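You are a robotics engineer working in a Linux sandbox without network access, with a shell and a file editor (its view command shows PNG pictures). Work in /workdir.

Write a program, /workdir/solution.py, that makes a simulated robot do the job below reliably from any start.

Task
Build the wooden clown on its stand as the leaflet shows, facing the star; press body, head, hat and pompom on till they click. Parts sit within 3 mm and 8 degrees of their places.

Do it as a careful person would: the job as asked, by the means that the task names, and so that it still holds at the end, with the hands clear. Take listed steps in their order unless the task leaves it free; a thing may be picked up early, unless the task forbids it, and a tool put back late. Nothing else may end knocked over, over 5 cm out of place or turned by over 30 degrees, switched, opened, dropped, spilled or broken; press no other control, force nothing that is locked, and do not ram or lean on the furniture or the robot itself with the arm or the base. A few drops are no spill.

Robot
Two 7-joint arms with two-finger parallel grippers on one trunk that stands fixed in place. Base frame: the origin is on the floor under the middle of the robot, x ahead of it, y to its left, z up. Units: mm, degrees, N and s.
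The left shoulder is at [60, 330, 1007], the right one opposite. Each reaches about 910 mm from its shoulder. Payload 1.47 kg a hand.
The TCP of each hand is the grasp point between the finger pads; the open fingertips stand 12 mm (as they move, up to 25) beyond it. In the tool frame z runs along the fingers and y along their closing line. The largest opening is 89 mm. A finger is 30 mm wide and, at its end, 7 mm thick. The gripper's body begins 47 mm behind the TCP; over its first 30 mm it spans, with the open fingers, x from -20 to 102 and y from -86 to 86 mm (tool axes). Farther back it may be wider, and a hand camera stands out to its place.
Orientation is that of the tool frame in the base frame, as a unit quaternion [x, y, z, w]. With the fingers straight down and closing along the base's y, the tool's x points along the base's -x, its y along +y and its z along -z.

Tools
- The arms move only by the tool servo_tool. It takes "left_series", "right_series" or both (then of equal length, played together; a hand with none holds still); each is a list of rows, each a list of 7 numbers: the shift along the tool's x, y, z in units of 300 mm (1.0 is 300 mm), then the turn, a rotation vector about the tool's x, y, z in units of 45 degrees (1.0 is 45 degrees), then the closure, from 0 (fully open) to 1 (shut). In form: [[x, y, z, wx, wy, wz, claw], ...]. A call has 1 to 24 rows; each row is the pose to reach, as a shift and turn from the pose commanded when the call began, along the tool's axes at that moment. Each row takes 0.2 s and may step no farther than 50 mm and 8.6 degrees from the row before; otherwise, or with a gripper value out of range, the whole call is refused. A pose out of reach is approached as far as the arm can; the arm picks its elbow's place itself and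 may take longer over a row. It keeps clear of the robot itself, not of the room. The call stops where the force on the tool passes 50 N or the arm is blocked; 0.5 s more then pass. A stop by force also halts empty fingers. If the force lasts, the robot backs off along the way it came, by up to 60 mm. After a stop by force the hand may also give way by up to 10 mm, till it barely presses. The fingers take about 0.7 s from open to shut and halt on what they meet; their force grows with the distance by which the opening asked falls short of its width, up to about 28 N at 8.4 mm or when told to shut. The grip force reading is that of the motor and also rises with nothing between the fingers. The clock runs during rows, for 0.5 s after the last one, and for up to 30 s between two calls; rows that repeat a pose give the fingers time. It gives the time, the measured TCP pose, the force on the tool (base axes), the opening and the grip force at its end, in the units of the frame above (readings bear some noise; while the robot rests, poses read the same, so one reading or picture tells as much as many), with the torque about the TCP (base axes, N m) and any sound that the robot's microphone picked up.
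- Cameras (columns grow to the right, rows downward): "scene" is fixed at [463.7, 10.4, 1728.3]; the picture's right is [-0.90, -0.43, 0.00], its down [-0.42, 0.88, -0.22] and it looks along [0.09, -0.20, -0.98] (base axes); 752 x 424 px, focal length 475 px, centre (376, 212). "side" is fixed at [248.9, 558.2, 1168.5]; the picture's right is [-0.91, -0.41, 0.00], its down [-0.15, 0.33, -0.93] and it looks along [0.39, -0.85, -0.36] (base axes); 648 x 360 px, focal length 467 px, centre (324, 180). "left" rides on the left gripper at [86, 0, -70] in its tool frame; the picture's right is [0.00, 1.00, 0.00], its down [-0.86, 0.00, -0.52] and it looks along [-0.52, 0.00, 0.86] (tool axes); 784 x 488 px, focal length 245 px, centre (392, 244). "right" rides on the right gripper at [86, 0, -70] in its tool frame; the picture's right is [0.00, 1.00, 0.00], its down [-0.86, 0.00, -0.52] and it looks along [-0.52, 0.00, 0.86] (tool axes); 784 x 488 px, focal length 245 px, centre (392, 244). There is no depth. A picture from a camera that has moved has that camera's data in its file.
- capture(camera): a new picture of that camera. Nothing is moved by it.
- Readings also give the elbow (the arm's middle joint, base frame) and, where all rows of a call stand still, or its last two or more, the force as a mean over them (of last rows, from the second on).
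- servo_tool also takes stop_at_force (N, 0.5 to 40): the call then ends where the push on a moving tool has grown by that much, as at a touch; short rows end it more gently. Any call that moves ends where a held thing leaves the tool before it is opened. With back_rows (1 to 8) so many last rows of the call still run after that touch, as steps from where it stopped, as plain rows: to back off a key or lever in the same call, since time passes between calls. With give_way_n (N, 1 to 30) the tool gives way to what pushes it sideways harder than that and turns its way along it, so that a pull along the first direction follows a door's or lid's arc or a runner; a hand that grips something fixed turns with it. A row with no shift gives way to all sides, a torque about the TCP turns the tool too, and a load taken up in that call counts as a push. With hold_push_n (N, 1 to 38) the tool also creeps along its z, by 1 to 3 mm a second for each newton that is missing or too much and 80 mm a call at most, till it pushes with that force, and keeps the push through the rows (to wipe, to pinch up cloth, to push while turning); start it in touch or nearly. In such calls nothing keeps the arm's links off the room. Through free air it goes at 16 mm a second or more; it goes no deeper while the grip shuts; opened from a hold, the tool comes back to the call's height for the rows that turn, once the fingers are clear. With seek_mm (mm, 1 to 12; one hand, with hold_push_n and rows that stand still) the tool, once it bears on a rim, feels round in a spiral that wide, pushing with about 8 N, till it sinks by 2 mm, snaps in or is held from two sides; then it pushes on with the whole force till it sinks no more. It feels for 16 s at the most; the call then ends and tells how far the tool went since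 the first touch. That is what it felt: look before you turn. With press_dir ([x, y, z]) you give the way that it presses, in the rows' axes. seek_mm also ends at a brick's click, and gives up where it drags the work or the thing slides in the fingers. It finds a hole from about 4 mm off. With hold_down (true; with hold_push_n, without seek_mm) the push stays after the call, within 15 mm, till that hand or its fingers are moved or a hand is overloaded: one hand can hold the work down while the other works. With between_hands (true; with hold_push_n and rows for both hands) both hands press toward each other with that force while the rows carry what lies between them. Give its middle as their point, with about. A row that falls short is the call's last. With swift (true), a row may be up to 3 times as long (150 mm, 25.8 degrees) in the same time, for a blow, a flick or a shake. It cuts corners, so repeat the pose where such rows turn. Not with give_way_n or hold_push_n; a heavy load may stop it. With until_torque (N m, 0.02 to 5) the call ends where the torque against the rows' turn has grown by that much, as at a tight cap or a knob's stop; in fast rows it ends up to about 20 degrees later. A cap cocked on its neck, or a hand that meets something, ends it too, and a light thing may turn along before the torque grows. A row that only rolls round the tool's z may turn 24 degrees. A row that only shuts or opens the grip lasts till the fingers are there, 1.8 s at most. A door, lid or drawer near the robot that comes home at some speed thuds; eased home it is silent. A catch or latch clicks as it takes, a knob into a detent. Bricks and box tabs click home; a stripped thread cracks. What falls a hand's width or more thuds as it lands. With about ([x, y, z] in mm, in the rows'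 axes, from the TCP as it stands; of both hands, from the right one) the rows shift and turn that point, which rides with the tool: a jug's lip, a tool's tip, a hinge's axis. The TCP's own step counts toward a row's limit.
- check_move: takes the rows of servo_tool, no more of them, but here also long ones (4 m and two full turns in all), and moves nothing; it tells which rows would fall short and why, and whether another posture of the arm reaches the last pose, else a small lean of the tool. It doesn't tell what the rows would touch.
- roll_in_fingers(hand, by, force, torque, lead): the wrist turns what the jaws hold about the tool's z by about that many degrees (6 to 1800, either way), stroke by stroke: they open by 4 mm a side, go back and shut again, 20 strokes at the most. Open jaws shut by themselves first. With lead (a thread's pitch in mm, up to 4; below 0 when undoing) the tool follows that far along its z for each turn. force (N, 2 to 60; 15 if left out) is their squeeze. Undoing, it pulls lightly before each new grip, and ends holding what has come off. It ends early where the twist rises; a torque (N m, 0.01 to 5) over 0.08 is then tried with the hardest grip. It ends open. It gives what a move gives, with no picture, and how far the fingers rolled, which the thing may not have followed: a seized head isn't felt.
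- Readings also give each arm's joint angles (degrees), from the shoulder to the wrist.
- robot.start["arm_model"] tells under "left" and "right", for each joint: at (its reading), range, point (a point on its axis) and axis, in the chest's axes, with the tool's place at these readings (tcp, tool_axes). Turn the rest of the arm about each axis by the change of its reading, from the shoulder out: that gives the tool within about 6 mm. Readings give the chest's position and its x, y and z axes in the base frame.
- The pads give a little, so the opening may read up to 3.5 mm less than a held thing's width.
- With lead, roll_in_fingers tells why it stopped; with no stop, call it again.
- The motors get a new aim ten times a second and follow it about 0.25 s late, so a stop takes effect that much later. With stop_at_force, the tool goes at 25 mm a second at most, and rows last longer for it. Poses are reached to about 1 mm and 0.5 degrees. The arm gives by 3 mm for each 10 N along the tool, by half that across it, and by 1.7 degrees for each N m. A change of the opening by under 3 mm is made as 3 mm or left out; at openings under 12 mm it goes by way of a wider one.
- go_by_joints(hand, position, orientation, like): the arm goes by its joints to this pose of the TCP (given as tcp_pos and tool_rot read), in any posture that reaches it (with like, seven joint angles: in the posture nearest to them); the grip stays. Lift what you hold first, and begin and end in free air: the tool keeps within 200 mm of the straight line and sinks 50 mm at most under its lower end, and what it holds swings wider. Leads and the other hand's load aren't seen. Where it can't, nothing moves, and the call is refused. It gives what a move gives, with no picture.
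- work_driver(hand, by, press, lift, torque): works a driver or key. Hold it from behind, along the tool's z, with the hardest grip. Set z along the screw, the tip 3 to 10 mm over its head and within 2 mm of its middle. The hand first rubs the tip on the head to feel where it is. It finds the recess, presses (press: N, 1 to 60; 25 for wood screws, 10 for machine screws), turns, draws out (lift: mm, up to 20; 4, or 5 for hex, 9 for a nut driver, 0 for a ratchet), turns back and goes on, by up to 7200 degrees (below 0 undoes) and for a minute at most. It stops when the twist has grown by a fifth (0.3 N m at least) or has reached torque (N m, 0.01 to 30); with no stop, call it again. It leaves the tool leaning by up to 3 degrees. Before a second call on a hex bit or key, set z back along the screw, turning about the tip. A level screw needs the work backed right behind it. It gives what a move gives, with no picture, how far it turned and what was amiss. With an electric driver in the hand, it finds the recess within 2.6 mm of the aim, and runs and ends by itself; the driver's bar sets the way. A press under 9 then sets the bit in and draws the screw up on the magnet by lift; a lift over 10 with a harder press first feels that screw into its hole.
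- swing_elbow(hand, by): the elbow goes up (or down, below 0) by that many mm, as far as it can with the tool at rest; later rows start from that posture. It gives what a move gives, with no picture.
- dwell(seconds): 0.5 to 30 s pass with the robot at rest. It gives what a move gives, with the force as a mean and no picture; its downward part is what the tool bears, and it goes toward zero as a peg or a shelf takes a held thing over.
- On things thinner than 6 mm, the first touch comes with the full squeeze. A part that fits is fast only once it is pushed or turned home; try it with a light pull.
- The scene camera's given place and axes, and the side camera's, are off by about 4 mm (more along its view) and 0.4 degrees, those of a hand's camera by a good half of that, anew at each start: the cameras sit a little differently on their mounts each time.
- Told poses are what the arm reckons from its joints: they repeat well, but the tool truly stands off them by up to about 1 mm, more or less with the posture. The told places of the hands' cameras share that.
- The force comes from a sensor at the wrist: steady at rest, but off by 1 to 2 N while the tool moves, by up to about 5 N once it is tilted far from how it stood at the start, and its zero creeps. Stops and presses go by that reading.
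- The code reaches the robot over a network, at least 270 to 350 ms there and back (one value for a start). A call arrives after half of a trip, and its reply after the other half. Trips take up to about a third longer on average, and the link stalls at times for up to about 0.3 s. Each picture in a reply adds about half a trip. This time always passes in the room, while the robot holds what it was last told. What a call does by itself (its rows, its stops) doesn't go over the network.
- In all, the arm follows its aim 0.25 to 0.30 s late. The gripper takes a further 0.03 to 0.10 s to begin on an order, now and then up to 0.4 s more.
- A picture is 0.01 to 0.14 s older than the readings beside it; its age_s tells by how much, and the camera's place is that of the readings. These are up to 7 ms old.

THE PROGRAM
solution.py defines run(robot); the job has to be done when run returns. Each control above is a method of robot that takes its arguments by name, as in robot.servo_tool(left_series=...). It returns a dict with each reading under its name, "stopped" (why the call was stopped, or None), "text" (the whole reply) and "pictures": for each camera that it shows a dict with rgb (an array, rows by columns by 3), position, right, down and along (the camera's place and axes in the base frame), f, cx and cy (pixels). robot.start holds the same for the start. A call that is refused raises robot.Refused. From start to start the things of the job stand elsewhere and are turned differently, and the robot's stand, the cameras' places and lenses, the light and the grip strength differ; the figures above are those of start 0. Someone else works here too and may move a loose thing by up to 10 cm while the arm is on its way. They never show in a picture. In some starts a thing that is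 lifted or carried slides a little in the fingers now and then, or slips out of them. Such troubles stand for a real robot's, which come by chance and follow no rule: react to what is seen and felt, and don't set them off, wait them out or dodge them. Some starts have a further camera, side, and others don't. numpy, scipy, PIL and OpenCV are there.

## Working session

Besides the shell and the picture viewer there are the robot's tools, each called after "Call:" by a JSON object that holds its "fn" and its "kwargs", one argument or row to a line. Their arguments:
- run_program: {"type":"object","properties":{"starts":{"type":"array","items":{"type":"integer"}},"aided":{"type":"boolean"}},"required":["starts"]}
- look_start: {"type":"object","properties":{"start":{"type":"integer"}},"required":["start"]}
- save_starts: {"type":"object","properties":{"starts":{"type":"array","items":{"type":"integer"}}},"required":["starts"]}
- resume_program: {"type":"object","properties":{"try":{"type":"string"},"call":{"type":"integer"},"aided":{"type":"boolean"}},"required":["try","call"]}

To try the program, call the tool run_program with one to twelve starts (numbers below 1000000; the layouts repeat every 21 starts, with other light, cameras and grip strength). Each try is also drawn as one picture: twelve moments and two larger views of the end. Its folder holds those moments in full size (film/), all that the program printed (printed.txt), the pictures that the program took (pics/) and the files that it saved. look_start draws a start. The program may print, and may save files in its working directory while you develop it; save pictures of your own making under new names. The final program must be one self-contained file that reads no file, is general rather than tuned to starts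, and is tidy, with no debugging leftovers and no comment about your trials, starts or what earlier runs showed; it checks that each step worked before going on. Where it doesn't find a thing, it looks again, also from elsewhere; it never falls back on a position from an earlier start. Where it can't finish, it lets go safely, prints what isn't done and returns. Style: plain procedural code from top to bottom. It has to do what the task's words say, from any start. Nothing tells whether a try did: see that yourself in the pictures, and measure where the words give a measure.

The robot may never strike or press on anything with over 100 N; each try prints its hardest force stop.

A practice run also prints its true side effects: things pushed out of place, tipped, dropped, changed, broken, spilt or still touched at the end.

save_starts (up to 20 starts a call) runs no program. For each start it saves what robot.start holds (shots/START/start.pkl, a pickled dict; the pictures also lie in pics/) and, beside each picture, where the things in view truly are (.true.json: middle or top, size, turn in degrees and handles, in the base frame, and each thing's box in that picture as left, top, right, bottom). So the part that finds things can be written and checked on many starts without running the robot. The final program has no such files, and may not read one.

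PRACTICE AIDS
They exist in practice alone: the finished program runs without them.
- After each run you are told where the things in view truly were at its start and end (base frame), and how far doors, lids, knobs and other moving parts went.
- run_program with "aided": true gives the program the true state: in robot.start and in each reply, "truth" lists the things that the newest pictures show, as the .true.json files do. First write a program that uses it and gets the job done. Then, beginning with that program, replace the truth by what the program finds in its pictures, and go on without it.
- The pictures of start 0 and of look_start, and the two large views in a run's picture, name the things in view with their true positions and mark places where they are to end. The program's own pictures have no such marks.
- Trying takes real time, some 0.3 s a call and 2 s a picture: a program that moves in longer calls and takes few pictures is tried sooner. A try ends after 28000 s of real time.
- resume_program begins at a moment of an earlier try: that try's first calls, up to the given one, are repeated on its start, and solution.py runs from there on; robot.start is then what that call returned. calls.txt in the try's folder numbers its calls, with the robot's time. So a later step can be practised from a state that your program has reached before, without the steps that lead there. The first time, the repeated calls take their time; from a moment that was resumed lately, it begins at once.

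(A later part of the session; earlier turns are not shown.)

```bash
cd /workdir && cat src/e_survey.py src/f_plan.py
```

```text
# ---------------------------------------------------------------- survey

SURVEY_VIEWS = {       # TCP, azimuth, tilt and roll: varied enough to calibrate the cameras
    'right': [((560, -340, 905), 0, 25, 0), ((620, -300, 905), 0, 8, -75), ((710, -330, 905), -5, 40, 0),
              ((620, -190, 905), 5, 68, 0), ((700, -120, 905), 18, 35, 0), ((580, -170, 905), 0, 8, 75)],
    'left': [((560, 190, 905), -5, 25, 0), ((620, 150, 905), -10, 8, -75), ((710, 160, 905), -10, 40, 0),
             ((610, 40, 905), -15, 68, 0), ((700, -10, 905), -25, 35, 0), ((570, 20, 905), -20, 8, 75)]}
PARKING = {'right': frame((400, -330, 1090), aim(5, 20)), 'left': frame((420, 380, 1080), aim(0, 20))}


def park(hand):
    """Takes an empty hand out of the way, after the other one if that hems it in; a load stays over the table."""
    arm, other = ARMS[hand], ARMS[OTHER[hand]]
    if arm['load'] is None and np.abs(arm['joints'] - arm['parked']).max() > 15:
        try:
            travel(hand, arm['parked'])
        except NoWay:
            aside = inverse(OTHER[hand], frame((560, other['pivots'][0][1], 950), other['pose'][:3, :3]), other['joints'])
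            travel(OTHER[hand], other['parked'] if other['load'] is None else aside[0][0])
            travel(hand, arm['parked'])


def measure_room(pictures):
    """Finds the table's front edge, the wall at its right and the foot of the leaflets."""
    xs, ys = np.arange(400, 920, 2.0), np.arange(-800, 300, 2.0)
    spots = np.stack(np.broadcast_arrays(xs[:, None], ys, ROOM['top']), -1)
    votes, views = 0, 1e-9
    for picture in pictures:
        index, seen = index_at(picture, spots)
        weight = seen / project(picture, spots)[1] ** 2
        votes, views = votes + weight * MODELS['colours'][index, TABLE], views + weight
    table = cv2.morphologyEx((votes / views > 0.5).astype(np.uint8), cv2.MORPH_OPEN, np.ones((7, 7)))
    count, labels, sizes, _ = cv2.connectedComponentsWithStats(table)
    table = labels == 1 + sizes[1:, cv2.CC_STAT_AREA].argmax() if count > 1 else table
    wide = np.flatnonzero(table.sum(0) > 50)
    if len(wide) < 120:
        return
    ends = xs[::-1][table[::-1].argmax(0)] * table.any(0)
    foot = np.percentile(ends[wide[50:]], 30)
    ROOM.update(wall=ys[wide[0]] - 2, front=np.median(xs[table[:, wide].argmax(0)]) - 8,
                leaflet=(ys, np.maximum(foot, cv2.erode(ends[None], np.ones((1, 21)))[0])))


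def measure_clutter(pictures):
    """Fills with points the space over the table that no picture shows to be empty or taken by a known thing."""
    cells = np.moveaxis(np.mgrid[ROOM['front'] + 15:850:4, ROOM['wall'] + 15:400:4, 4:120:4], 0, -1) + ROOM['top'] * UP
    empty, views = 0, 0
    for picture in pictures:
        known = ~uncovered(picture, bodies_in(picture, THINGS)[2:])
        plain = (MODELS['colours'][picture['index'], TABLE] > 0.5) | (cv2.dilate(np.uint8(known), np.ones((4, 4))) > 0)
        free, seen = index_at(dict(picture, index=plain), cells)
        eye = picture['pose'][:3, 3]
        behind = eye + (cells - eye) * ((eye[2] - ROOM['top']) / np.maximum(eye[2] - cells[..., 2:], 1))
        seen &= free | ((behind[..., 0] > ROOM['front'] + 12) & (room_gap(behind + 10 * UP) > 7))
        empty, views = empty + (free & seen), views + seen
    full = empty < 0.15 * views + 0.5 * (views < 6)
    full[..., 0] = ndimage.binary_opening(full[..., 0] & (views[..., 0] > 1), np.ones((2, 2)))
    for level in range(1, full.shape[2]):
        below = full[..., level - 1]
        full[..., level] &= below | ndimage.binary_dilation(below) & (views[..., level] > 2)
    ROOM['clutter'] = cells[full & ~ndimage.binary_erosion(full, border_value=1)]


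def blind_costs(eyes, target, things):
    """For each place of an eye, a cost for how much of some things near a spot, and of their marks, is hidden."""
    costs = np.zeros(len(eyes))
    near = [thing for thing in known_things() if length(centre_of(thing) - target) < 150]
    hands = [(hand_pieces(ARMS[hand]['opening']), ARMS[hand]['pose']) for hand in HANDS if ARMS[hand]['load']]
    for thing in things:
        model = MODELS[thing['kind']]
        bodies = hands + [(MODELS[other['kind']]['core'], other['pose']) for other in near if other is not thing]
        points = apply(thing['pose'], model['points'])
        for point in points[np.argsort(length(points - target))[:240:40]]:
            costs += (first_hits(point, unit(eyes - point), bodies)[0] < length(eyes - point)) / len(things)
        if 'marks' in model and thing is things[0]:
            shown, bodies = 0, bodies + [(model['core'], thing['pose'])]
            for point, facing in zip(apply(thing['pose'], model['marks'][:10]), model['facings'] @ thing['pose'][:3, :3].T):
                ways = unit(eyes - point)
                shown += np.maximum(0, ways @ facing) * (first_hits(point, ways, bodies)[0] > length(eyes - point))
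            costs += 4 * np.maximum(0, 1 - shown / 2)
    return costs


def best_looks(hand, looks, target, ideal, things, apart, coming):
    """The best ten of some looks at a spot for which the arm is free, and its postures.

    A look is the azimuth and slope of the line of sight, the camera's roll, its range, and where it shows the spot.
    """
    azimuths, slopes, rolls, ranges, right, down = looks.T
    sights = unit(np.c_[right, down, np.ones(len(looks))])
    axes = aim(azimuths, slopes, rolls)
    ways, eyes = axes[:, :, 2], target - axes[:, :, 2] * ranges[:, None]
    squared = from_vector(unit(np.cross(sights, UP)) * angle_between(sights, UP)[:, None])
    poses = frame(eyes, axes @ squared) @ invert(CAMERA_MOUNT)
    heights = room_gap(apply(poses, hand_points(FULL_OPENING)[::25])).min(1)
    joints, reached = inverse(hand, poses)
    costs = (angle_between(ways, ideal) / 25 + ranges / 40 + np.maximum(0, 55 - heights) / 30 + 2 * strain(joints)
             + np.abs(joints - ARMS[hand]['joints']).max(1) / 120 + blind_costs(eyes, target, things))
    for picture in apart:
        costs += np.maximum(0, 65 - angle_between(ways, target - picture['pose'][:3, 3])) / 12
    order, obstacles, free = np.argsort(costs), all_obstacles(), []
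    order = order[(reached & (heights > 18) & (poses[:, 0, 3] > 340))[order]]
    while len(order) and len(free) < 10:
        batch, order = order[:30], order[30:]
        for posture in [None, *coming]:
            batch = batch[free_gaps(hand, joints[batch], obstacles, posture) > 18] if len(batch) else batch
        free += list(batch)
    DEV['vantages'] = [(costs[i], ranges[i], slopes[i], azimuths[i]) for i in free[:3]] + DEV['vantages'] if len(looks) < 1000 else [(costs[i], ranges[i], slopes[i], azimuths[i]) for i in free]  # DEV
    return looks[free[:10]], joints[free[:10]]


def vantages(hand, target, ideal, *wishes, count=1200):
    """Free postures from which a hand's camera looks at a spot about along an ideal direction, the best first."""
    spread = RNG.choice([1, 3], count)
    ways = unit(ideal) + RNG.normal(0, 0.22, (count, 3)) * spread[:, None]
    low, high = (-360, 0, -360, 105, -0.35, -0.45), (360, 110, 360, 300, 0.35, 0.05)
    looks = np.c_[heading(ways), angle_between(ways, -UP), RNG.uniform(-180, 180, count),
                  RNG.uniform(105, 150 + 50 * spread), RNG.uniform(low[4:], high[4:], (count, 2))]
    looks, rough = best_looks(hand, looks, target, ideal, *wishes)
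    if not len(looks):
        return []
    nearby = np.resize(looks, (400, 6)) + RNG.normal((0, 0, 0, -25, 0, 0), (8, 8, 15, 30, 0.12, 0.12), (400, 6))
    return [*best_looks(hand, np.r_[looks, np.clip(nearby, low, high)], target, ideal, *wishes)[1][:3], *rough]


def watch(hand, target, ideal, things, apart, coming=()):
    """Takes a picture that shows a spot and some things well, and not as other pictures do.

    The place stays free when the other arm takes some coming postures.
    """
    postures = vantages(hand, target, ideal, things, apart, coming)
    for i, posture in enumerate(postures):
        try:
            travel(hand, posture, 40 + 5 * i)
        except NoWay:
            continue
        log('watch', hand, 'no. %d cost %.1f range %.0f slope %.0f azimuth %.0f' % (i, *DEV['vantages'][i]))  # DEV
        return snapshot(hand)
    raise NoWay('the %s hand finds no place to look from' % hand)


def sweep(jitter=0.0):
    """Pictures of the whole table from high up."""
    pictures = []
    for hand in HANDS:
        park(OTHER[hand])
        for position, azimuth, tilt, roll in SURVEY_VIEWS[hand]:
            for rise in (0, 50, 100):
                spot = np.maximum(position + RNG.uniform(-jitter, jitter, 3), (0, ROOM['wall'] + 175, 0))
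                pose = frame(spot + rise * UP, aim(azimuth, tilt, roll))
                joints, reached = inverse(hand, pose)
                if reached[0] and free_gaps(hand, joints, all_obstacles())[0] > 10:
                    travel(hand, joints[0])
                    pictures.append(snapshot(hand))
                    break
        park(hand)
    return pictures


def take_stock(pictures):
    """Looks for everything; what is not found for certain counts as lost."""
    for thorough in (False, True):
        for kind in SEARCH_ORDER:
            if sum(thing['kind'] == kind for thing in THINGS) < SEARCH_ORDER.count(kind):
                thing = look_for(pictures, kind, THINGS, seeds=12 if thorough else 4)
                if thing and thing['score'] > SURE[kind] - 0.2 * thorough:
                    THINGS.append(thing)


def survey(start):
    """Looks the table over with both hands: calibrates their cameras, measures the room and finds the things."""
    ROOM.update(top=740.0, front=490.0, wall=-480.0, leaflet=([0], [845.0]),
                clutter=np.mgrid[490:850:25, -600:400:25, 860:861].reshape(3, -1).T)
    scene = picture_from(start['pictures']['scene'])
    develop(scene, table_colour([scene]))
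    measure_room([scene])
    for hand in HANDS:
        ARMS[hand]['parked'] = inverse(hand, PARKING[hand])[0][0]
    park(HANDS[1])
    pictures = sweep()
    study(pictures)


def study(pictures):
    for hand in HANDS:
        ARMS[hand]['table'] = table_colour([picture for picture in pictures if picture['hand'] == hand])
    for picture in pictures:
        develop(picture, ARMS[picture['hand']]['table'])
    fit(pictures, [], [], reaches=(16, 10, 6, 3, 2), calibrate=True)
    measure_room(pictures)
    take_stock(pictures)
    marks = [thing for thing in THINGS if thing['kind'] in ('stand', 'bead', 'hat', 'shoe', 'body')]
    fit(pictures, marks, [leeway_at_rest(thing) for thing in marks], [thing for thing in THINGS if all(
        thing is not mark for mark in marks)], (3, 2, 2), calibrate=True)
    measure_clutter(pictures)
    for kind in SEARCH_ORDER[1:]:
        if sum(thing['kind'] == kind for thing in THINGS) < SEARCH_ORDER.count(kind):
            THINGS.append(dict(kind=kind, pose=None, lost=True, score=0))
    log('room', ROOM['front'], ROOM['wall'], ROOM['leaflet'][1].min(), 'clutter', len(ROOM['clutter']), 'found', len(known_things()), ' '.join('%s %.2f' % (t['kind'], t['score']) for t in THINGS))  # DEV
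# ---------------------------------------------------------------- planning grips

TIP_SPOTS = ((0, 5.2), (0, 3.8), (11.2, 3.5), (-11.2, 3.5))    # on the pad: off its middle, and back from its tip
DEEP_SPOTS = ((0, 12), (0, 6), (8, 7), (-8, 7))
PINCHES = dict(     # where the pads meet a part, its width there, their closing line, an axis it may turn about, a cost
    shoe=[((0, 0, 6.5), 20.8, 0, None, 0), ((0, -9.4, 5.2), 23.0, 0, None, 0), ((0, -18.8, 5.2), 23.0, 0, None, 0.5),
          ((0, -10, 5.2), 40.9, 1, None, 2.5)],
    frill=[((0, 0, 6.5), 25.8, 0, None, 0)],
    bead=[((0, 0, 12), 25.6, 0, None, 0)],
    body=[((0, 0, 18), 58.4, 0, None, 0), ((0, 0, 18), 37.6, 1, None, 0)],
    arm=[((3, 0, 8), 15.0, 1, 0, 1.5), ((18, 0, 8), 14.2, 1, 0, 0), ((28, 0, 8), 13.6, 1, 0, 0),
         ((19.1, 0, 8), 53.8, 0, None, 1.5)],
    ruff=[((0, 0, 6.5), 53.0, 0, None, 0)],
    head=[((0, 0, 20), 46.4, 0, 2, 0)],
    hair=[((0, 0, 6.5), 44.0, 0, None, 0)],
    hat=[((0, 0, 6.5), 29.0, 0, None, 0)],
    pompom=[((0, 0, 6.5), 17.0, 0, None, 0)],
    balloon=[((0, 0, 101), 26.7, 0, None, 0), ((0, 0, 64), 4.9, 0, None, 0), ((0, 0, 45), 4.9, 0, None, 0)])
PLAY = 8.0             # by so much the fingers open wider than a part, at least
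BACK_OFF = 45.0        # from so far back along the fingers a hand comes in
HOVER = 14.0           # so high over its peg a part is lined up
LIFT = 35.0            # so high a part is raised before it is carried off
REGRIP_COST = 7.0


def grips_for(part, odd=False):
    """Ways to hold a part: the tool's poses in the part's frame, the widths held, and a cost for slight holds.

    Odd grips come from above in random ways, some of them askew, for a part that is hard to get at.
    """
    kind, up = part['kind'], part['pose'][2, :3]
    spots = np.array(DEEP_SPOTS if kind in ('bead', 'body', 'head', 'balloon') else TIP_SPOTS, float)
    pitches = np.arange(0, 181 if kind in ROUND else 360, 15.0)
    found = []
    for middle, width, closing, axis, toll in PINCHES[kind]:
        lines = np.eye(3)[[closing]]
        if axis is not None:
            level = unit(np.cross(np.eye(3)[axis], up + 1e-3))
            lines = from_vector(np.arange(0, 180, 15.0)[:, None] * np.eye(3)[axis]) @ level
        down = np.eye(3)[2 if axis is None else axis] * -1
        axes = np.stack([np.cross(lines, down), lines, np.tile(down, (len(lines), 1))], -1)
        axes = (axes[:, None, None] @ turn('YZ', pitches[:, None], np.array([0, 180]))).reshape(-1, 3, 3)
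        for askew in (0, 8, 25) if odd else (0,):
            tried = axes
            if odd:
                tried = np.repeat(axes[(axes[:, :, 2] @ up < -0.2) & (np.abs(axes[:, :, 1] @ up) < 0.2)], 5, 0)
                swings = RNG.uniform(-1, 1, (2, len(tried), 1))
                tried = from_vector(askew * swings[0] * up) @ tried @ from_vector(swings[1] * (0, 8, 0))
            held = frame(np.c_[-spots[:, 0], 0 * spots[:, 0], spots[:, 1] - fingertip(width)])
            tools = (frame(middle, tried[:, None]) @ held).reshape(-1, 4, 4)
            slight = np.tile(4 / np.minimum(15 - np.abs(spots[:, 0]), spots[:, 1]), len(tried)) + askew / 12
            if kind == 'arm':
                pin = apply(invert(tools), MODELS[kind]['marks'])
                slight += 2 * ((np.abs(pin[..., 0]) < 17) & (pin[..., 2] < fingertip(width) + 2)).mean(1)
            span = width + 8 * (askew > 10)
            fits = hand_gap(tools, span + 4, MODELS[kind]['points'][::2], 2) > 0.8
            found.append((tools[fits], np.full(fits.sum(), span), slight[fits] + toll))
    return [np.concatenate(column) for column in zip(*found)]


def flip(kind):
    """Turns a two-sided ring over, in its own frame."""
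    return frame(2 * MODELS[kind]['middle'][2] * UP, turn('X', 180))


def alike_poses(kind, pose):
    """All the poses in which a part fills the same place."""
< truncated lines 267-282 >
...ue(widths[near]):
        live = near[widths[near] == width]
        for opening in (width, width + PLAY):
            corners = np.concatenate([piece['corners'] for piece in hand_pieces(opening)])
            live = live[room_gap(apply(tools[live], corners[:16])).min(1) > 1]
            live = live[room_gap(apply(tools[live], corners[16:])).min(1) > 3]
        if not len(live):
            continue
        joints, reached = inverse(hand, tools[live])
        live, joints = live[reached], joints[reached]
        gaps = np.full(len(live), 12.0)
        for opening in (width + PLAY, width):
            gaps = np.minimum(gaps, hand_gap(tools[live], opening, smear, 12))
            live, joints, gaps = live[gaps > 1], joints[gaps > 1], gaps[gaps > 1]
        if not len(live):
            continue
        fine = hand_gap(backed(tools[live], BACK_OFF / 2), width + PLAY, obstacles, 12) > 1
        effort, room = 0, 60
        for poses in (tools[live], backed(tools[live], BACK_OFF), shifted(tools[live], rise * UP)):
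            moved, reached = inverse(hand, poses, joints, 9)
            fine &= reached & (np.abs(moved - joints).max(1) < 40)
            effort = np.maximum(effort, strain(moved))
            room = np.minimum(room, arm_gaps(hand, moved, obstacles, None if alone else ARMS[OTHER[hand]]['parked']))
        sight = angle_between(tools[live, :3, :3] @ (-1, 0, 1), -UP)
        cost = (4 * effort + 3 * np.maximum(0, 1 - gaps / 8) ** 2 + 3 * np.maximum(0, 1 - room / 40) ** 2
                + 0.5 * (sight / 45) ** 2)
        costs[live], postures[live] = np.where(fine & (room > 8), cost, np.inf), joints
    return costs, postures


def rate_places(hand, places, grips, widths, obstacles, rise):
    """For rows of alike part poses and some grips: the least costs, with their part poses and postures."""
    tools = places[:, None] @ grips[None, :, None]
    costs, postures = rate(hand, tools.reshape(-1, 4, 4), np.broadcast_to(widths[:, None], tools.shape[:3]).ravel(),
                           obstacles, rise)
    costs = costs.reshape(tools.shape[:3])
    row, grip, best = np.arange(len(places))[:, None], np.arange(len(grips)), costs.argmin(2)
    return costs.min(2), places[row, best], postures.reshape(costs.shape + (7,))[row, grip, best]


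def holder_of(part):
    return next((hand for hand in HANDS if ARMS[hand]['load'] is part), None)


def obstacles_besides(part):
    return np.concatenate([points_of([thing for thing in standing_things() if thing is not part]), ROOM['clutter']])


def rate_seats(hand, part, seats, grips, widths):
    """Like rate_places, for the best of some seats.  A ring may be let go higher up its peg, at a cost."""
    kind, obstacles, entry = part['kind'], obstacles_besides(part), STEPS[part['kind']]['entry']
    costs, places, postures = np.full(len(grips), np.inf), np.zeros((len(grips), 4, 4)), np.zeros((len(grips), 7))
    highest = 22 if kind == 'shoe' else (entry - 7) * (kind in LOOSE)
    for drop in [drop for drop in (0, 6, 13, 22, 33) if drop <= highest]:
        toll = np.sqrt(drop / 4) * (1 if kind in ROUND else 2.5)
        open_ = np.flatnonzero(costs > toll + 1)
        rows = np.concatenate([alike_poses(kind, shifted(seat, drop * UP)) for seat in seats])[None]
        cost, place, posture = (column[0] for column in
                                rate_places(hand, rows, grips[open_], widths[open_], obstacles, entry - drop + HOVER))
        better = cost + toll < costs[open_]
        chosen = open_[better]
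        costs[chosen], places[chosen], postures[chosen] = cost[better] + toll, place[better], posture[better]
    return costs, places, postures


def free_spots(part, count):
    """Roomy spots on the table, within easy reach."""
    spots = np.mgrid[ROOM['front'] + 65:730:12, ROOM['wall'] + 110:170:12].reshape(2, -1).T
    taken = obstacles_besides(part)
    room = length(spots[:, None] - taken[thin_out(taken * [1, 1, 0], 6), :2]).min(1) - MODELS[part['kind']]['radius']
    worth = np.where(room > 8, np.minimum(room, 50) - length(spots - (600, -90)) / 12, -np.inf)
    found = []
    while len(found) < count and np.isfinite(worth.max()):
        found.append(np.r_[spots[worth.argmax()], 0])
        worth[length(spots - found[-1][:2]) < 90] = -np.inf
    return found


def resting_places(part):
    """Rows of alike poses in which a part may be set down, and what each costs."""
    kind = part['kind']
    rests, others = [np.eye(3)] * (kind not in ('arm', 'balloon')), MODELS[kind]['rests']
    while len(others) and len(rests) < 4:
        close = angle_between(others[:, None, 2], others[:, 2]) < 25
        common = close.sum(1).argmax()
        if all(angle_between(others[common, 2], rest[2]) > 40 for rest in rests) and not (
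                kind in ROUND and any(abs(others[common, 2, 2] - rest[2, 2]) < 0.3 for rest in rests)):
            rests.append(others[common])
        others = others[~close[common]]
    rows, costs = [], []
    for spot in free_spots(part, 3):
        for rest in rests:
            flat = abs(rest[2, 2]) > 0.95
            for yaw in [0] if flat and kind in ROUND else range(0, 360, 30):
                rows.append(alike_poses(kind, set_on_table(kind, turn('Z', yaw) @ rest, spot)))
                costs.append(0.0 if flat else 2.0)
    widest = max(map(len, rows), default=1)
    return np.array([np.resize(row, (widest, 4, 4)) for row in rows]).reshape(-1, widest, 4, 4), np.array(costs)


def rate_meetings(grips, widths):
    """For each pair of grips what it costs that both hands hold the part at once."""
    gaps = np.full((len(grips), len(grips)), -1.0)
    apart = angle_between(grips[:, None, :3, 2], grips[:, :3, 2])
    for width in np.unique(widths):
        for i in np.flatnonzero(widths == width):
            others = np.flatnonzero(apart[i] > 80)
            points = hand_points(width + PLAY)
            points = apply(grips[i], points[(points[:, 2] > -12) | (np.arange(len(points)) % 4 == 0)])
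            for other in np.unique(widths[others]):
                same = others[widths[others] == other]
                gaps[i, same] = hand_gap(grips[same], other + PLAY, points, 10)
    gaps = np.minimum(gaps, gaps.T)
    return np.where(gaps > 2.5, 4 * np.maximum(0, 1 - gaps / 9) ** 2 + ((apart - 150) / 60) ** 2, np.inf)


def first_holds(part):
    """Grips, their widths, their costs as later grips, and for each hand their rating as the first grip."""
    grips, widths, slight = grips_for(part)
    hand = holder_of(part)
    if hand:
        grips, widths = np.r_[[invert(ARMS[hand]['grip'])], grips], np.r_[ARMS[hand]['width'], widths]
        costs = np.r_[0, np.full(len(slight), np.inf)]
        return grips, widths, np.r_[np.inf, slight], {hand: [costs], OTHER[hand]: [costs + np.inf]}
    lying, obstacles, plain = alike_poses(part['kind'], part['pose'])[None], obstacles_besides(part), len(grips)
    for odd in (False, True):
        if odd:
            grips, widths, slight = map(np.concatenate, zip((grips, widths, slight), grips_for(part, odd)))
        picks = {hand: [column[0] for column in rate_places(hand, lying, grips, widths, obstacles, LIFT)]
                 for hand in HANDS}
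        for hand in HANDS:
            picks[hand][0] += slight + part.get('misses', 0) * RNG.random(len(grips))
        if min(picks[hand][0].min() for hand in HANDS) < 4.5 or part['kind'] in ROUND:
            break
    slight[plain:] = np.inf
    return grips, widths, slight, picks


def plan_moves(part, seats, shun_hold=False):
    """The cheapest way that takes a part to a seat, by way of other grips if need be, up to where it is let go.

    A move names an action ('pick', 'pass', 'set down' or 'mount'), the hand, the grip with its
    width and, except for passing, the part's pose and the arm's posture.  There are no moves if
    there is no way.  A hold that is shunned is changed before the part is mounted.
    """
    grips, widths, slight, picks = first_holds(part)
    index = np.flatnonzero(np.isfinite(np.minimum(*[picks[hand][0] for hand in HANDS])))
    if not len(index):
        return []
    for regrip in (False, True):
        if regrip:
            spare = RNG.permutation(np.flatnonzero(np.isfinite(slight)))[:900]
            ranks = [picks[hand][0] for hand in HANDS] + [np.full(len(grips), np.inf) for hand in HANDS]
            for hand, rank in zip(HANDS, ranks[2:]):
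                rank[spare] = rate_seats(hand, part, seats, grips[spare], widths[spare])[0] + slight[spare]
            best = [np.argsort(rank + 1.5 * RNG.random(len(rank)))[:min(50, np.isfinite(rank).sum())] for rank in ranks]
            index = np.unique(np.concatenate(best + [spare[:50]]))
        mounts = {hand: rate_seats(hand, part, seats, grips[index], widths[index]) for hand in HANDS}
        if shun_hold:
            mounts[holder_of(part)][0][0] = np.inf
        ways = {hand: mounts[hand][0][None] for hand in HANDS}
        if regrip:
            places, tolls = resting_places(part)
            rests = {hand: rate_places(hand, places, grips[index], widths[index], obstacles_besides(part), LIFT)
                     for hand in HANDS}
            meetings = rate_meetings(grips[index], widths[index])
            for _ in range(3):
                onward = {hand: ways[hand].min(0) + slight[index] + REGRIP_COST for hand in HANDS}
                from_rest = tolls + np.minimum(*[(rests[hand][0] + onward[hand]).min(1) for hand in HANDS])
                ways = {hand: np.r_[mounts[hand][0][None], meetings.T + onward[OTHER[hand]][:, None],
                                    rests[hand][0] + from_rest[:, None]] for hand in HANDS}
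        totals = np.array([picks[hand][0][index] + ways[hand].min(0) for hand in HANDS])
        if totals.min() < REGRIP_COST + 3 * (not holder_of(part)):
            break
    if not np.isfinite(totals.min()):
        return []
    hand, i = HANDS[totals.min(1).argmin()], totals.min(0).argmin()
    log('plan', part['kind'], hand, 'total %.1f' % totals.min(), 'first %.1f' % picks[hand][0][index[i]], 'grips', len(grips), len(index))  # DEV
    moves = [] if holder_of(part) else [move_of('pick', hand, grips, widths, picks[hand], index[i])]
    while 0 < ways[hand][:, i].argmin() <= len(index):
        hand, i = OTHER[hand], ways[hand][:, i].argmin() - 1
        moves.append(dict(action='pass', hand=hand, grip=grips[index[i]], width=widths[index[i]]))
    row = ways[hand][:, i].argmin() - 1 - len(index)
    action, rated = ('mount', mounts[hand]) if row < 0 else ('set down', [column[row] for column in rests[hand]])
    return moves + [move_of(action, hand, grips[index], widths[index], rated, i)]


def move_of(action, hand, grips, widths, rated, i):
    return dict(action=action, hand=hand, grip=grips[i], width=widths[i], place=rated[1][i], posture=rated[2][i])


def plan_shove(part, stroke=45.0, count=300):
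    """The best push with the shut fingertips that takes a hemmed-in part to where it can be gripped."""
    model, start, middle = MODELS[part['kind']], part['pose'], centre_of(part)
    obstacles, own, choices = obstacles_besides(part), points_of([part]), []
    near = obstacles[(length(obstacles - middle) < model['radius'] + stroke + 20)]
    for way in turn('Z', np.arange(0, 360, 30.0))[:, :, 0]:
        path = shifted(start, np.linspace(0, stroke, 8)[:, None] * way)
        gaps = distance_to(model['core'], apply(invert(path), near)).min(1, initial=20)
        end = own + stroke * way
        if gaps.min() < min(gaps[0], 2) - 1 or edge_gap(end).min() < 8 or end[:, 0].min() < ROOM['front'] + 45:
            continue
        axes = aim(RNG.uniform(0, 360, count), RNG.uniform(0, 60, count), RNG.uniform(0, 360, count))
        axes = axes[axes[:, :, 2] @ way > -0.3]
        behind = RNG.uniform(8, 25, (len(axes), 1))
        tools = backed(frame(middle - way * (behind + ((middle - own) @ way).max()), axes), fingertip(0))
        tips = apply(tools, np.concatenate([piece['corners'] for piece in hand_pieces(0)[:2]]))
        tools = shifted(tools, (2.5 + (ground(tips) - tips[..., 2]).max(1))[:, None] * UP)
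        strokes, shut, rated = (stroke + behind - 8) * way, np.zeros(len(tools)), []
        for hand in HANDS:
            costs, postures = rate(hand, tools, shut, np.r_[obstacles, own], 0)
            for share in (0.3, 0.65, 1):
                live = np.isfinite(costs)
                costs[live] += rate(hand, shifted(tools, share * strokes)[live], shut[live], obstacles, 0)[0] / 3
            costs += 3 * (1 - np.abs(way @ axes[:, :, :2]).max(1)) + 2 * RNG.random(len(costs))
            i = costs.argmin()
            rated.append(dict(action='shove', cost=costs[i], hand=hand, tool=tools[i], posture=postures[i], stroke=strokes[i]))
        move = min(rated, key=lambda move: move['cost'])
        if np.isfinite(move['cost']):
            part['pose'] = path[-1]
            move['cost'] += 2 * min(12, *[rating[0].min() for rating in first_holds(part)[3].values()])
            part['pose'] = start
            choices.append(move)
            log('shove', heading(way).round(), move['hand'], 'cost %.1f' % move['cost'])  # DEV
    if not choices:
        raise Setback('no hand gets at the %s' % part['kind'])
    return min(choices, key=lambda move: move['cost'])


def plan_touch(part, grips, widths, slight, goal):
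    """The best of some grips for taking a placed part where it is, and moving it a little to a goal."""
    lying, obstacles = alike_poses(part['kind'], part['pose'])[None], obstacles_besides(part)
    change, choices = goal @ invert(part['pose']), []
    for hand in HANDS:
        rated = [column[0] for column in rate_places(hand, lying, grips, widths, obstacles, 0)]
        costs = rated[0] + slight + part.get('misses', 0) * RNG.random(len(grips))
        live = np.flatnonzero(np.isfinite(costs))
        costs[live] += rate(hand, change @ rated[1][live] @ grips[live], widths[live], obstacles, 0)[0]
        choices.append((costs.min(), move_of('pick', hand, grips, widths, rated, costs.argmin())))
    cost, move = min(choices, key=lambda choice: choice[0])
    log('plan touch', part['kind'], move['hand'], 'cost %.1f' % cost, 'tilt %.0f' % angle_between((move['place'] @ move['grip'])[:3, 2], -UP))  # DEV
    if not np.isfinite(cost):
        raise Setback('no hand gets at the %s in its place' % part['kind'])
    return move


def pressing_grips(kind):
    """Grips of the peg on top of a part in which the lowest edges of the fingertips bear on the part."""
    height, width = CLICKING[kind]
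    azimuths, tilts, rolls = np.array(np.meshgrid(np.arange(0, 1 if kind in ROUND else 360, 15.0),
                                                  np.arange(10, 51, 10.0), (0.0, 180.0))).reshape(3, -1)
    corners = np.c_[np.where(rolls == 0, -14, 14), 0 * rolls, 0 * rolls + fingertip(width)]
    grips = frame((height + 1.2) * UP, aim(azimuths, tilts, rolls)) @ frame(-corners)
    return grips, np.full(len(grips), width), tilts / 15
```

```bash
cd /workdir && sed -n 1,330p src/g_hands.py
```

```text
# ---------------------------------------------------------------- keeping track of things

STAND_LEEWAY = (np.eye(3), (2, 2, 0.3), (0.05, 0.05, 2))
CARRIER_LEEWAY = (np.eye(3), (1.5, 1.5, 1), (0.7, 0.7, 2))
PLACED_LEEWAY = (np.eye(3), (1, 1, 1.5), (2, 2, 8))
PLAIN = ('stand', 'shoe', 'body', 'head', 'arm', 'balloon')     # these show a sharp outline from all sides


def the(kind):
    return next(thing for thing in THINGS if thing['kind'] == kind)


def placed_things():
    return [thing for thing in THINGS if 'seat' in thing]


def is_missing(thing):
    """Whether the last fit showed that a thing is not where it was thought to be."""
    least = 0.55 if thing['kind'] == 'stand' else 0.42 if thing['kind'] in PLAIN else 0.3
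    return thing['shown'] >= 25 and thing['support'] < least


def misfit(kind, pose, place):
    """How far a part is off a place: sideways, upward, tilted, and turned about the upright."""
    off = invert(place) @ pose
    if kind in TWO_SIDED and off[2, 2] < 0:
        off = off @ flip(kind)
    return length(off[:2, 3]), off[2, 3], angle_between(off[:3, 2], UP), 0.0 if kind in ROUND else heading(off[:3, 0])


def aligned(kind, place, pose):
    """A place, turned as a round part already is."""
    if kind not in ROUND:
        return place
    place = place @ flip(kind) if kind in TWO_SIDED and pose[2, 2] < 0 else place
    return place @ frame(rotation=turn('Z', to_vector(place[:3, :3].T @ pose[:3, :3])[2]))


def place_of(kind, seat):
    """Where a seat is now: on what carries it, and turned as the stand has it."""
    stand, carrier = the('stand'), the(STEPS[kind]['carrier'])
    place = stand['pose'] @ seat
    if carrier is not stand:
        place[:3, 3] = (carrier['pose'] @ invert(carrier['seat']) @ seat)[:3, 3]
    return place


def views_of(spot, slopes, things=()):
    """Close pictures of a spot from several sides, each at its own angle from straight down."""
    pictures = []
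    for hand in sorted(HANDS, key=lambda hand: length(spot - ARMS[hand]['pivots'][0])):
        if ARMS[hand]['load'] is None and len(pictures) < len(slopes):
            park(OTHER[hand])
            for i, slope in list(enumerate(slopes))[len(pictures):]:
                azimuth = heading(spot - ARMS[hand]['pivots'][0]) + (-45, 45, 0)[i % 3]
                try:
                    pictures.append(watch(hand, spot, aim(azimuth, slope)[:, 2], things, pictures))
                except NoWay:
                    break
    return pictures


def check_presence(thing, picture):
    """Fits a thing to a new picture, if it is about where it was; else it counts as lost."""
    former = dict(thing)
    axes, shifts, turns = leeway_at_rest(thing)
    leeway = (axes, np.minimum(shifts, (4, 4, 0.4)), np.minimum(turns, (1.5, 1.5, 6)))
    fit([picture], [thing], [leeway], known_things(thing), anchor=picture['hand'])
    moved = length(centre_of(thing) - centre_of(former))
    log('still there?', thing['kind'], 'support %.2f of %d moved' % (thing['support'], thing['shown']), centre_of(thing) - centre_of(former), to_vector(thing['pose'][:3, :3] @ former['pose'][:3, :3].T), truth_error(thing))  # DEV
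    if is_missing(thing) or moved > 8:
        thing.update(pose=former['pose'], lost='seat' not in thing, looked=False)
        raise Setback('the %s is not where it was' % thing['kind'])
    if thing['kind'] == 'stand':
        move_stand(former['pose'])


def move_stand(former, but=()):
    """Carries the placed parts along with the stand."""
    for thing in placed_things():
        if all(thing is not other for other in but):
            thing['pose'] = the('stand')['pose'] @ invert(former) @ thing['pose']


def inspect(part):
    """Looks closely at how a loose part lies."""
    kind = part['kind']
    pictures = views_of(centre_of(part), (62, 62, 62) if kind == 'shoe' else (55, 55, 10)[:2 + (kind in SPINS)], [part])
    part['looked'] = True
    if pictures:
        around = known_things(part)
        rival = look_for(pictures, kind, around, centre_of(part), 25, anywhere=True)
        best = refine(pictures, dict(part), around)
        if rival and rival['score'] > best['score'] + 0.05 * (kind not in LYING):
            best = rival
        if kind in LYING:
            best = best_spin(pictures, best, around, MODELS[kind]['rests'])
        best = settle(pictures, best, around)
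        part.update(pose=best['pose'], score=best['score'], lost=best['score'] < SURE[kind] - 0.3)
        log('inspected', kind, 'score %.2f' % best['score'], truth_error(part))  # DEV


def search(thing, pictures, near, reach):
    """Looks for a lost thing in some pictures, and closer at a doubtful find; tells whether it is found."""
    kind, former = thing['kind'], thing['pose']
    around = [other for other in known_things(thing) if kind != 'stand' or 'seat' not in other]
    finds = []
    for anywhere in (False, True)[:1 + (kind != 'stand')]:
        finds += filter(None, [look_for(pictures, kind, around, near, reach, anywhere, 10)])
        if finds and finds[0]['score'] > SURE[kind] and not thing.get('fallen'):
            break
    finds.sort(key=lambda find: -find['score'] - 0.05 * (find['pose'][2, 2] > 0.999))
    for i, find in enumerate(finds):
        fresh = i == 0 or length(centre_of(find) - centre_of(finds[0])) > 25
        if SURE[kind] - 0.55 < find['score'] < SURE[kind] and kind != 'stand' and fresh:
            THINGS.append(find)
            try:
                inspect(find)
            finally:
                THINGS.pop()
        if fresh and find['score'] > SURE[kind] - (0.3 if kind == 'stand' else 0.2):
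            log('found again', kind, centre_of(find), 'score %.2f' % find['score'], truth_error(find))  # DEV
            thing.update(pose=find['pose'], score=find['score'], lost=False, looked=find.get('looked', False))
            if 'seat' in thing and misfit(kind, thing['pose'], place_of(kind, thing['seat']))[0] > 4:
                del thing['seat']
            if kind == 'stand' and former is not None:
                move_stand(former)
            return True
    return False


def find_again(thing):
    """Looks for a lost thing: near where it was, keeping above wherever it may be now, then all over the table."""
    clutter = ROOM['clutter']
    try:
        if thing['pose'] is not None:
            spot = centre_of(thing) * [1, 1, 0] + (ROOM['top'] + 10) * UP
            tall = points_of([thing] + placed_things() * (thing['kind'] == 'stand'))[:, 2].max()
            lid = spot + np.mgrid[-130:131:13, -130:131:13, 0:1].reshape(3, -1).T
            lid[:, 2] = tall = ROOM['top'] + 45 if thing.get('fallen') else tall
            for arm in ARMS.values():
                lid = lid[distance_to(hand_pieces(arm['opening']), apply(invert(arm['pose']), lid)) > 30]
            ROOM['clutter'] = np.r_[clutter, lid[length(lid[:, :2] - spot[:2]) < 135]]
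            pictures = views_of(spot * [1, 1, 0] + (tall + 30) * UP, (25, 25, 10))
            ROOM['clutter'] = clutter
            if search(thing, pictures, spot, 190):
                return
        for hand in HANDS:
            put_away(hand)
        if not search(thing, sweep(25), np.zeros(3), np.inf):
            thing.update(lost='seat' not in thing, searches=thing.get('searches', 0) + 1)
            raise Setback('the %s is nowhere to be seen' % thing['kind'])
    finally:
        if not thing['lost']:
            clutter = clutter[distance_to(MODELS[thing['kind']]['core'], apply(invert(thing['pose']), clutter)) > 12]
        ROOM['clutter'] = clutter


def hold_leeway(hand, snug=True):
    """How far a held part may be off: snugly as it was gripped, or after sliding along the pads."""
    return (ARMS[hand]['pose'][:3, :3], *(((1.2, 0.5, 1.0), (1.2, 1.2, 1.2)) if snug else ((3, 0.5, 3), (4, 8, 4))))


def slid_pose(hand, pictures):
    """Of the poses to which a held part may have slid, the one that best agrees with the pictures."""
    arm, count = ARMS[hand], 400
    grips, pads = arm['grip'][None], frame((fingertip(arm['opening']) - 6) * UP)
    for scale in (1, 0.6, 0.3, 0.15):
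        steps = RNG.normal(0, scale, (count, 6)) * (4, 0.3, 4, 4, 18, 4)
        grips = pads @ frame(steps[:, :3], from_vector(steps[:, 3:])) @ invert(pads) @ np.resize(grips, (count, 4, 4))
        grips = grips[np.argsort(-likeness(pictures, arm['load']['kind'], arm['pose'] @ grips))[:10]]
    return arm['pose'] @ grips[0]


def measure_hold(hand, pictures):
    """Finds how a part sits in a hand, and tells whether it has slid much.  One picture only shows a clear slide."""
    arm = ARMS[hand]
    part, around = arm['load'], known_things(arm['load'])
    kind = part['kind']
    best = snug = refine(pictures, dict(part), around, (4, 3, 2, 2), hand, hold_leeway(hand))
    margin = (0.03 if kind in PLAIN else 0.1) * (1 + (len(pictures) == 1))
    for pose in [part['pose']] + ([slid_pose(hand, pictures)] if snug['support'] < 0.7 else []):
        rival = refine(pictures, dict(part, pose=pose), around, (8, 6, 4, 3, 2), hand, hold_leeway(hand, False))
        log('  rival score %.2f support %.2f against %.2f %.2f' % (rival['score'], rival['support'], best['score'], best['support']), truth_error(rival))  # DEV
        if rival['support'] > max(best['support'] + margin, 0.5) and rival['score'] > best['score']:
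            best = rival
    side, height, tilt, spin = misfit(kind, best['pose'], part['pose'])
    slid = length(centre_of(best) - centre_of(part)) > 4 or max(tilt, abs(spin)) > 11
    change = invert(arm['pose']) @ best['pose'] @ invert(arm['grip'])  # DEV
    log('hold', kind, len(pictures), 'support %.2f of %d score %.2f' % (best['support'], best['shown'], best['score']), 'shift', (centre_of(best) - centre_of(part)) @ arm['pose'][:3, :3], 'turn', to_vector(change[:3, :3]), truth_error(best), 'LOOSE' * (best is not snug), 'SLID' * int(slid), 'marked %.2f' % best['marked'] if kind in SPINS else '')  # DEV
    if is_missing(best):
        carry_loads(take_readings(LINK['robot'].dwell(seconds=1.5)))
        if abs(arm['opening'] - arm['width']) > 4 or len(pictures) > 1 and best['support'] < 0.25:
            put_away(hand)
            raise Setback('the %s is not seen in the %s hand' % (kind, hand))
    elif best is not snug or len(pictures) > 1:
        arm['grip'], part['pose'] = invert(arm['pose']) @ best['pose'], best['pose']
        return slid
    return False


def check_hold(hand, pictures):
    if measure_hold(hand, pictures):
        raise Setback('the %s has slid in the fingers' % ARMS[hand]['load']['kind'])


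def measure_seat(part, seat, pictures, hand):
    """Fits a part with the stand and with what carries it; gives its seat in the base frame, as a hand reckons."""
    stand, carrier = the('stand'), the(STEPS[part['kind']]['carrier'])
    things = [part, stand] + [carrier] * (carrier is not stand)
    leeways = [hold_leeway(hand) if holder_of(part) else PLACED_LEEWAY, STAND_LEEWAY, CARRIER_LEEWAY]
    formers = [thing['pose'] for thing in things]
    fit(pictures, things, leeways[:len(things)], known_things(*things), (6, 4, 3, 2, 2), hand)
    log('  fitted', ' '.join('%s %.2f/%d %s' % (t['kind'], t['support'], t['shown'], truth_error(t)) for t in things), 'spread', part.get('spread', np.zeros(6)).round(1))  # DEV
    if is_missing(carrier):
        if stand['support'] < 0.6:
            for thing, pose in zip(things, formers):
                thing['pose'] = pose
            stand['lost'] = True
            raise Setback('the stand is not where it was')
        things.pop()['pose'] = formers[2]
    move_stand(formers[1], things)
    if holder_of(part):
        ARMS[hand]['grip'] = invert(ARMS[hand]['pose']) @ part['pose']
    return place_of(part['kind'], seat)


def hanging_pose(kind, place, pictures):
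    """Of the poses in which a part may hang on its peg, the one that best agrees with the pictures."""
    count, entry = 500, STEPS[kind]['entry']
    steps = np.c_[RNG.uniform(0, entry, count), RNG.normal(0, 3, (count, 2)), RNG.uniform(-180, 180, count)]
    steps[::2, 0] = 0
    for scale in (1, 0.4, 0):
        poses = place @ frame(np.clip(steps[:, :1], 0, entry + 2) * UP, turn('XYZ', *steps[:, 1:].T))
        order = np.argsort(-likeness(pictures, kind, poses))
        steps = steps[order[np.arange(count) % 10]] + RNG.normal(0, scale, (count, 4)) * (3, 3, 3, 8)
    return poses[order[0]]


def judge_seat(part, pictures):
    """Notes as a placed part's fault what the pictures show to be wrong with it; more lenient after each correction."""
    kind, hand, around = part['kind'], pictures[0]['hand'], known_things(part)
    part['pose'] = place_of(kind, part['seat'])
    place = measure_seat(part, part['seat'], pictures, hand)
    if part['support'] < 0.75:
        rival = dict(kind=kind, pose=hanging_pose(kind, place, pictures))
        refine(pictures, rival, around, (4, 3, 2, 2), hand, (np.eye(3), (1, 1, 2), (4, 4, 8)))
        log('  hanging support %.2f against %.2f' % (rival['support'], part['support']), truth_error(rival))  # DEV
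        if rival['support'] > max(part['support'] + 0.1, 0.5):
            part.update(pose=rival['pose'], support=rival['support'])
    if kind == 'head' and spin_to_marks(pictures, part, around):
        refine(pictures, part, around, (4, 3, 2, 2), hand, PLACED_LEEWAY)
    side, height, tilt, spin = misfit(kind, part['pose'], place)
    leniency = min(part.get('corrections', 0), 3)
    if is_missing(part) or side > 4 or tilt > 25:
        part['fault'] = 'is off its peg'
    elif abs(spin) > 3.5 + (0.5 if kind == 'arm' else 1.0) * leniency:
        part['fault'] = 'sits askew'
    elif kind == 'head' and part['marked'] < 0.25 and not leniency:
        part['fault'] = 'is not checked'
    elif kind in CLICKING and not part['clicked']:
        part['fault'] = 'has not clicked'
    elif height > 2.1 + 0.3 * leniency:
        part['fault'] = 'sits askew'
    else:
        part['fault'] = None
    log('SEAT', kind, 'side %.1f height %.1f tilt %.1f spin %.1f' % (side, height, tilt, spin), part['fault'], 'TRUE', true_seat(part))  # DEV
    return place


# ---------------------------------------------------------------- handling

def go_to(hand, pose, posture):
    joints, reached = inverse(hand, pose, posture, 14)
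    if not reached[0]:
        raise Setback('the %s arm does not reach' % hand)
    travel(hand, joints[0])


def feel_to(hand, goal, force=6.0, stride=5.0):
    """Moves the tool straight to a pose, or till it touches, and leaves no push; tells how far it stays short."""
    arm = ARMS[hand]
    free = arm['force']
    for _ in range(4):
        before = arm['pose'][:3, 3]
        stopped = glide(hand, [goal], stride, stop_at_force=force)['stopped']
        short = (goal - arm['pose'])[:3, 3]
        if not stopped or length(arm['pose'][:3, 3] - before) < 1.5:
            break
    if not stopped and length(short) > 1.2 and (free - arm['force']) @ unit(short) > 1.5:
        glide(hand, [shifted(arm['pose'], -0.8 * short)])
    return length(short)


def press(hand):
    """Pushes straight down, harder and harder, until a click is heard or the hand slides; then eases off."""
    arm, clicks = ARMS[hand], LINK['clicks']
    start, free, asked = arm['pose'][:3, 3], arm['force'], np.zeros(3)
    for _ in range(24):
        step = -2.2 * UP + 0.3 * (arm['force'] - free) * [1, 1, 0]
        if glide(hand, [shifted(arm['pose'], step)], rest=1)['stopped']:
            return
        asked += step
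        if LINK['clicks'] > clicks or start[2] - arm['pose'][2, 3] > 5.5 or (arm['force'] - free)[2] > 43:
            break
    log('pressed', 'F', arm['force'] - free, 'moved', arm['pose'][:3, 3] - start, 'asked', asked, 'CLICK' * (LINK['clicks'] > clicks))  # DEV
    glide(hand, [shifted(arm['pose'], 0.92 * (arm['pose'][:3, 3] - start - asked))], 6)


def roomy_opening(tool, width, obstacles):
    """The widest useful opening that leaves the fingers as much room as a narrow one."""
    openings = [min(width + extra, FULL_OPENING) for extra in (PLAY, 14, 22)]
    gaps = [min(hand_gap(np.array([tool, backed(tool, 20)]), opening, obstacles, 5).min(),
                room_gap(apply(tool, hand_points(opening))).min() + 3) for opening in openings]
    return [opening for opening, gap in zip(openings, gaps) if gap >= min(gaps[0], 4)][-1]


def reach_for(part, move):
    """Brings the open hand before a part and looks; gives the tool's pose for the grip."""
    hand, former = move['hand'], move['place']
    tool, part['pose'] = former @ move['grip'], former
    park(OTHER[hand])
    go_to_open(hand, tool, move['posture'], roomy_opening(tool, move['width'], obstacles_besides(part)))
    check_presence(part, snapshot(hand))
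    change = part['pose'] @ invert(former)
    pads = backed(tool, 5 - fingertip(move['width']))[:3, 3]
    swing = turn('Z', 0 if part['kind'] in ROUND else to_vector(change[:3, :3])[2])
    return frame(apply(change, pads[None])[0] * [1, 1, 0] + pads * UP, swing) @ shifted(tool, -pads)
```

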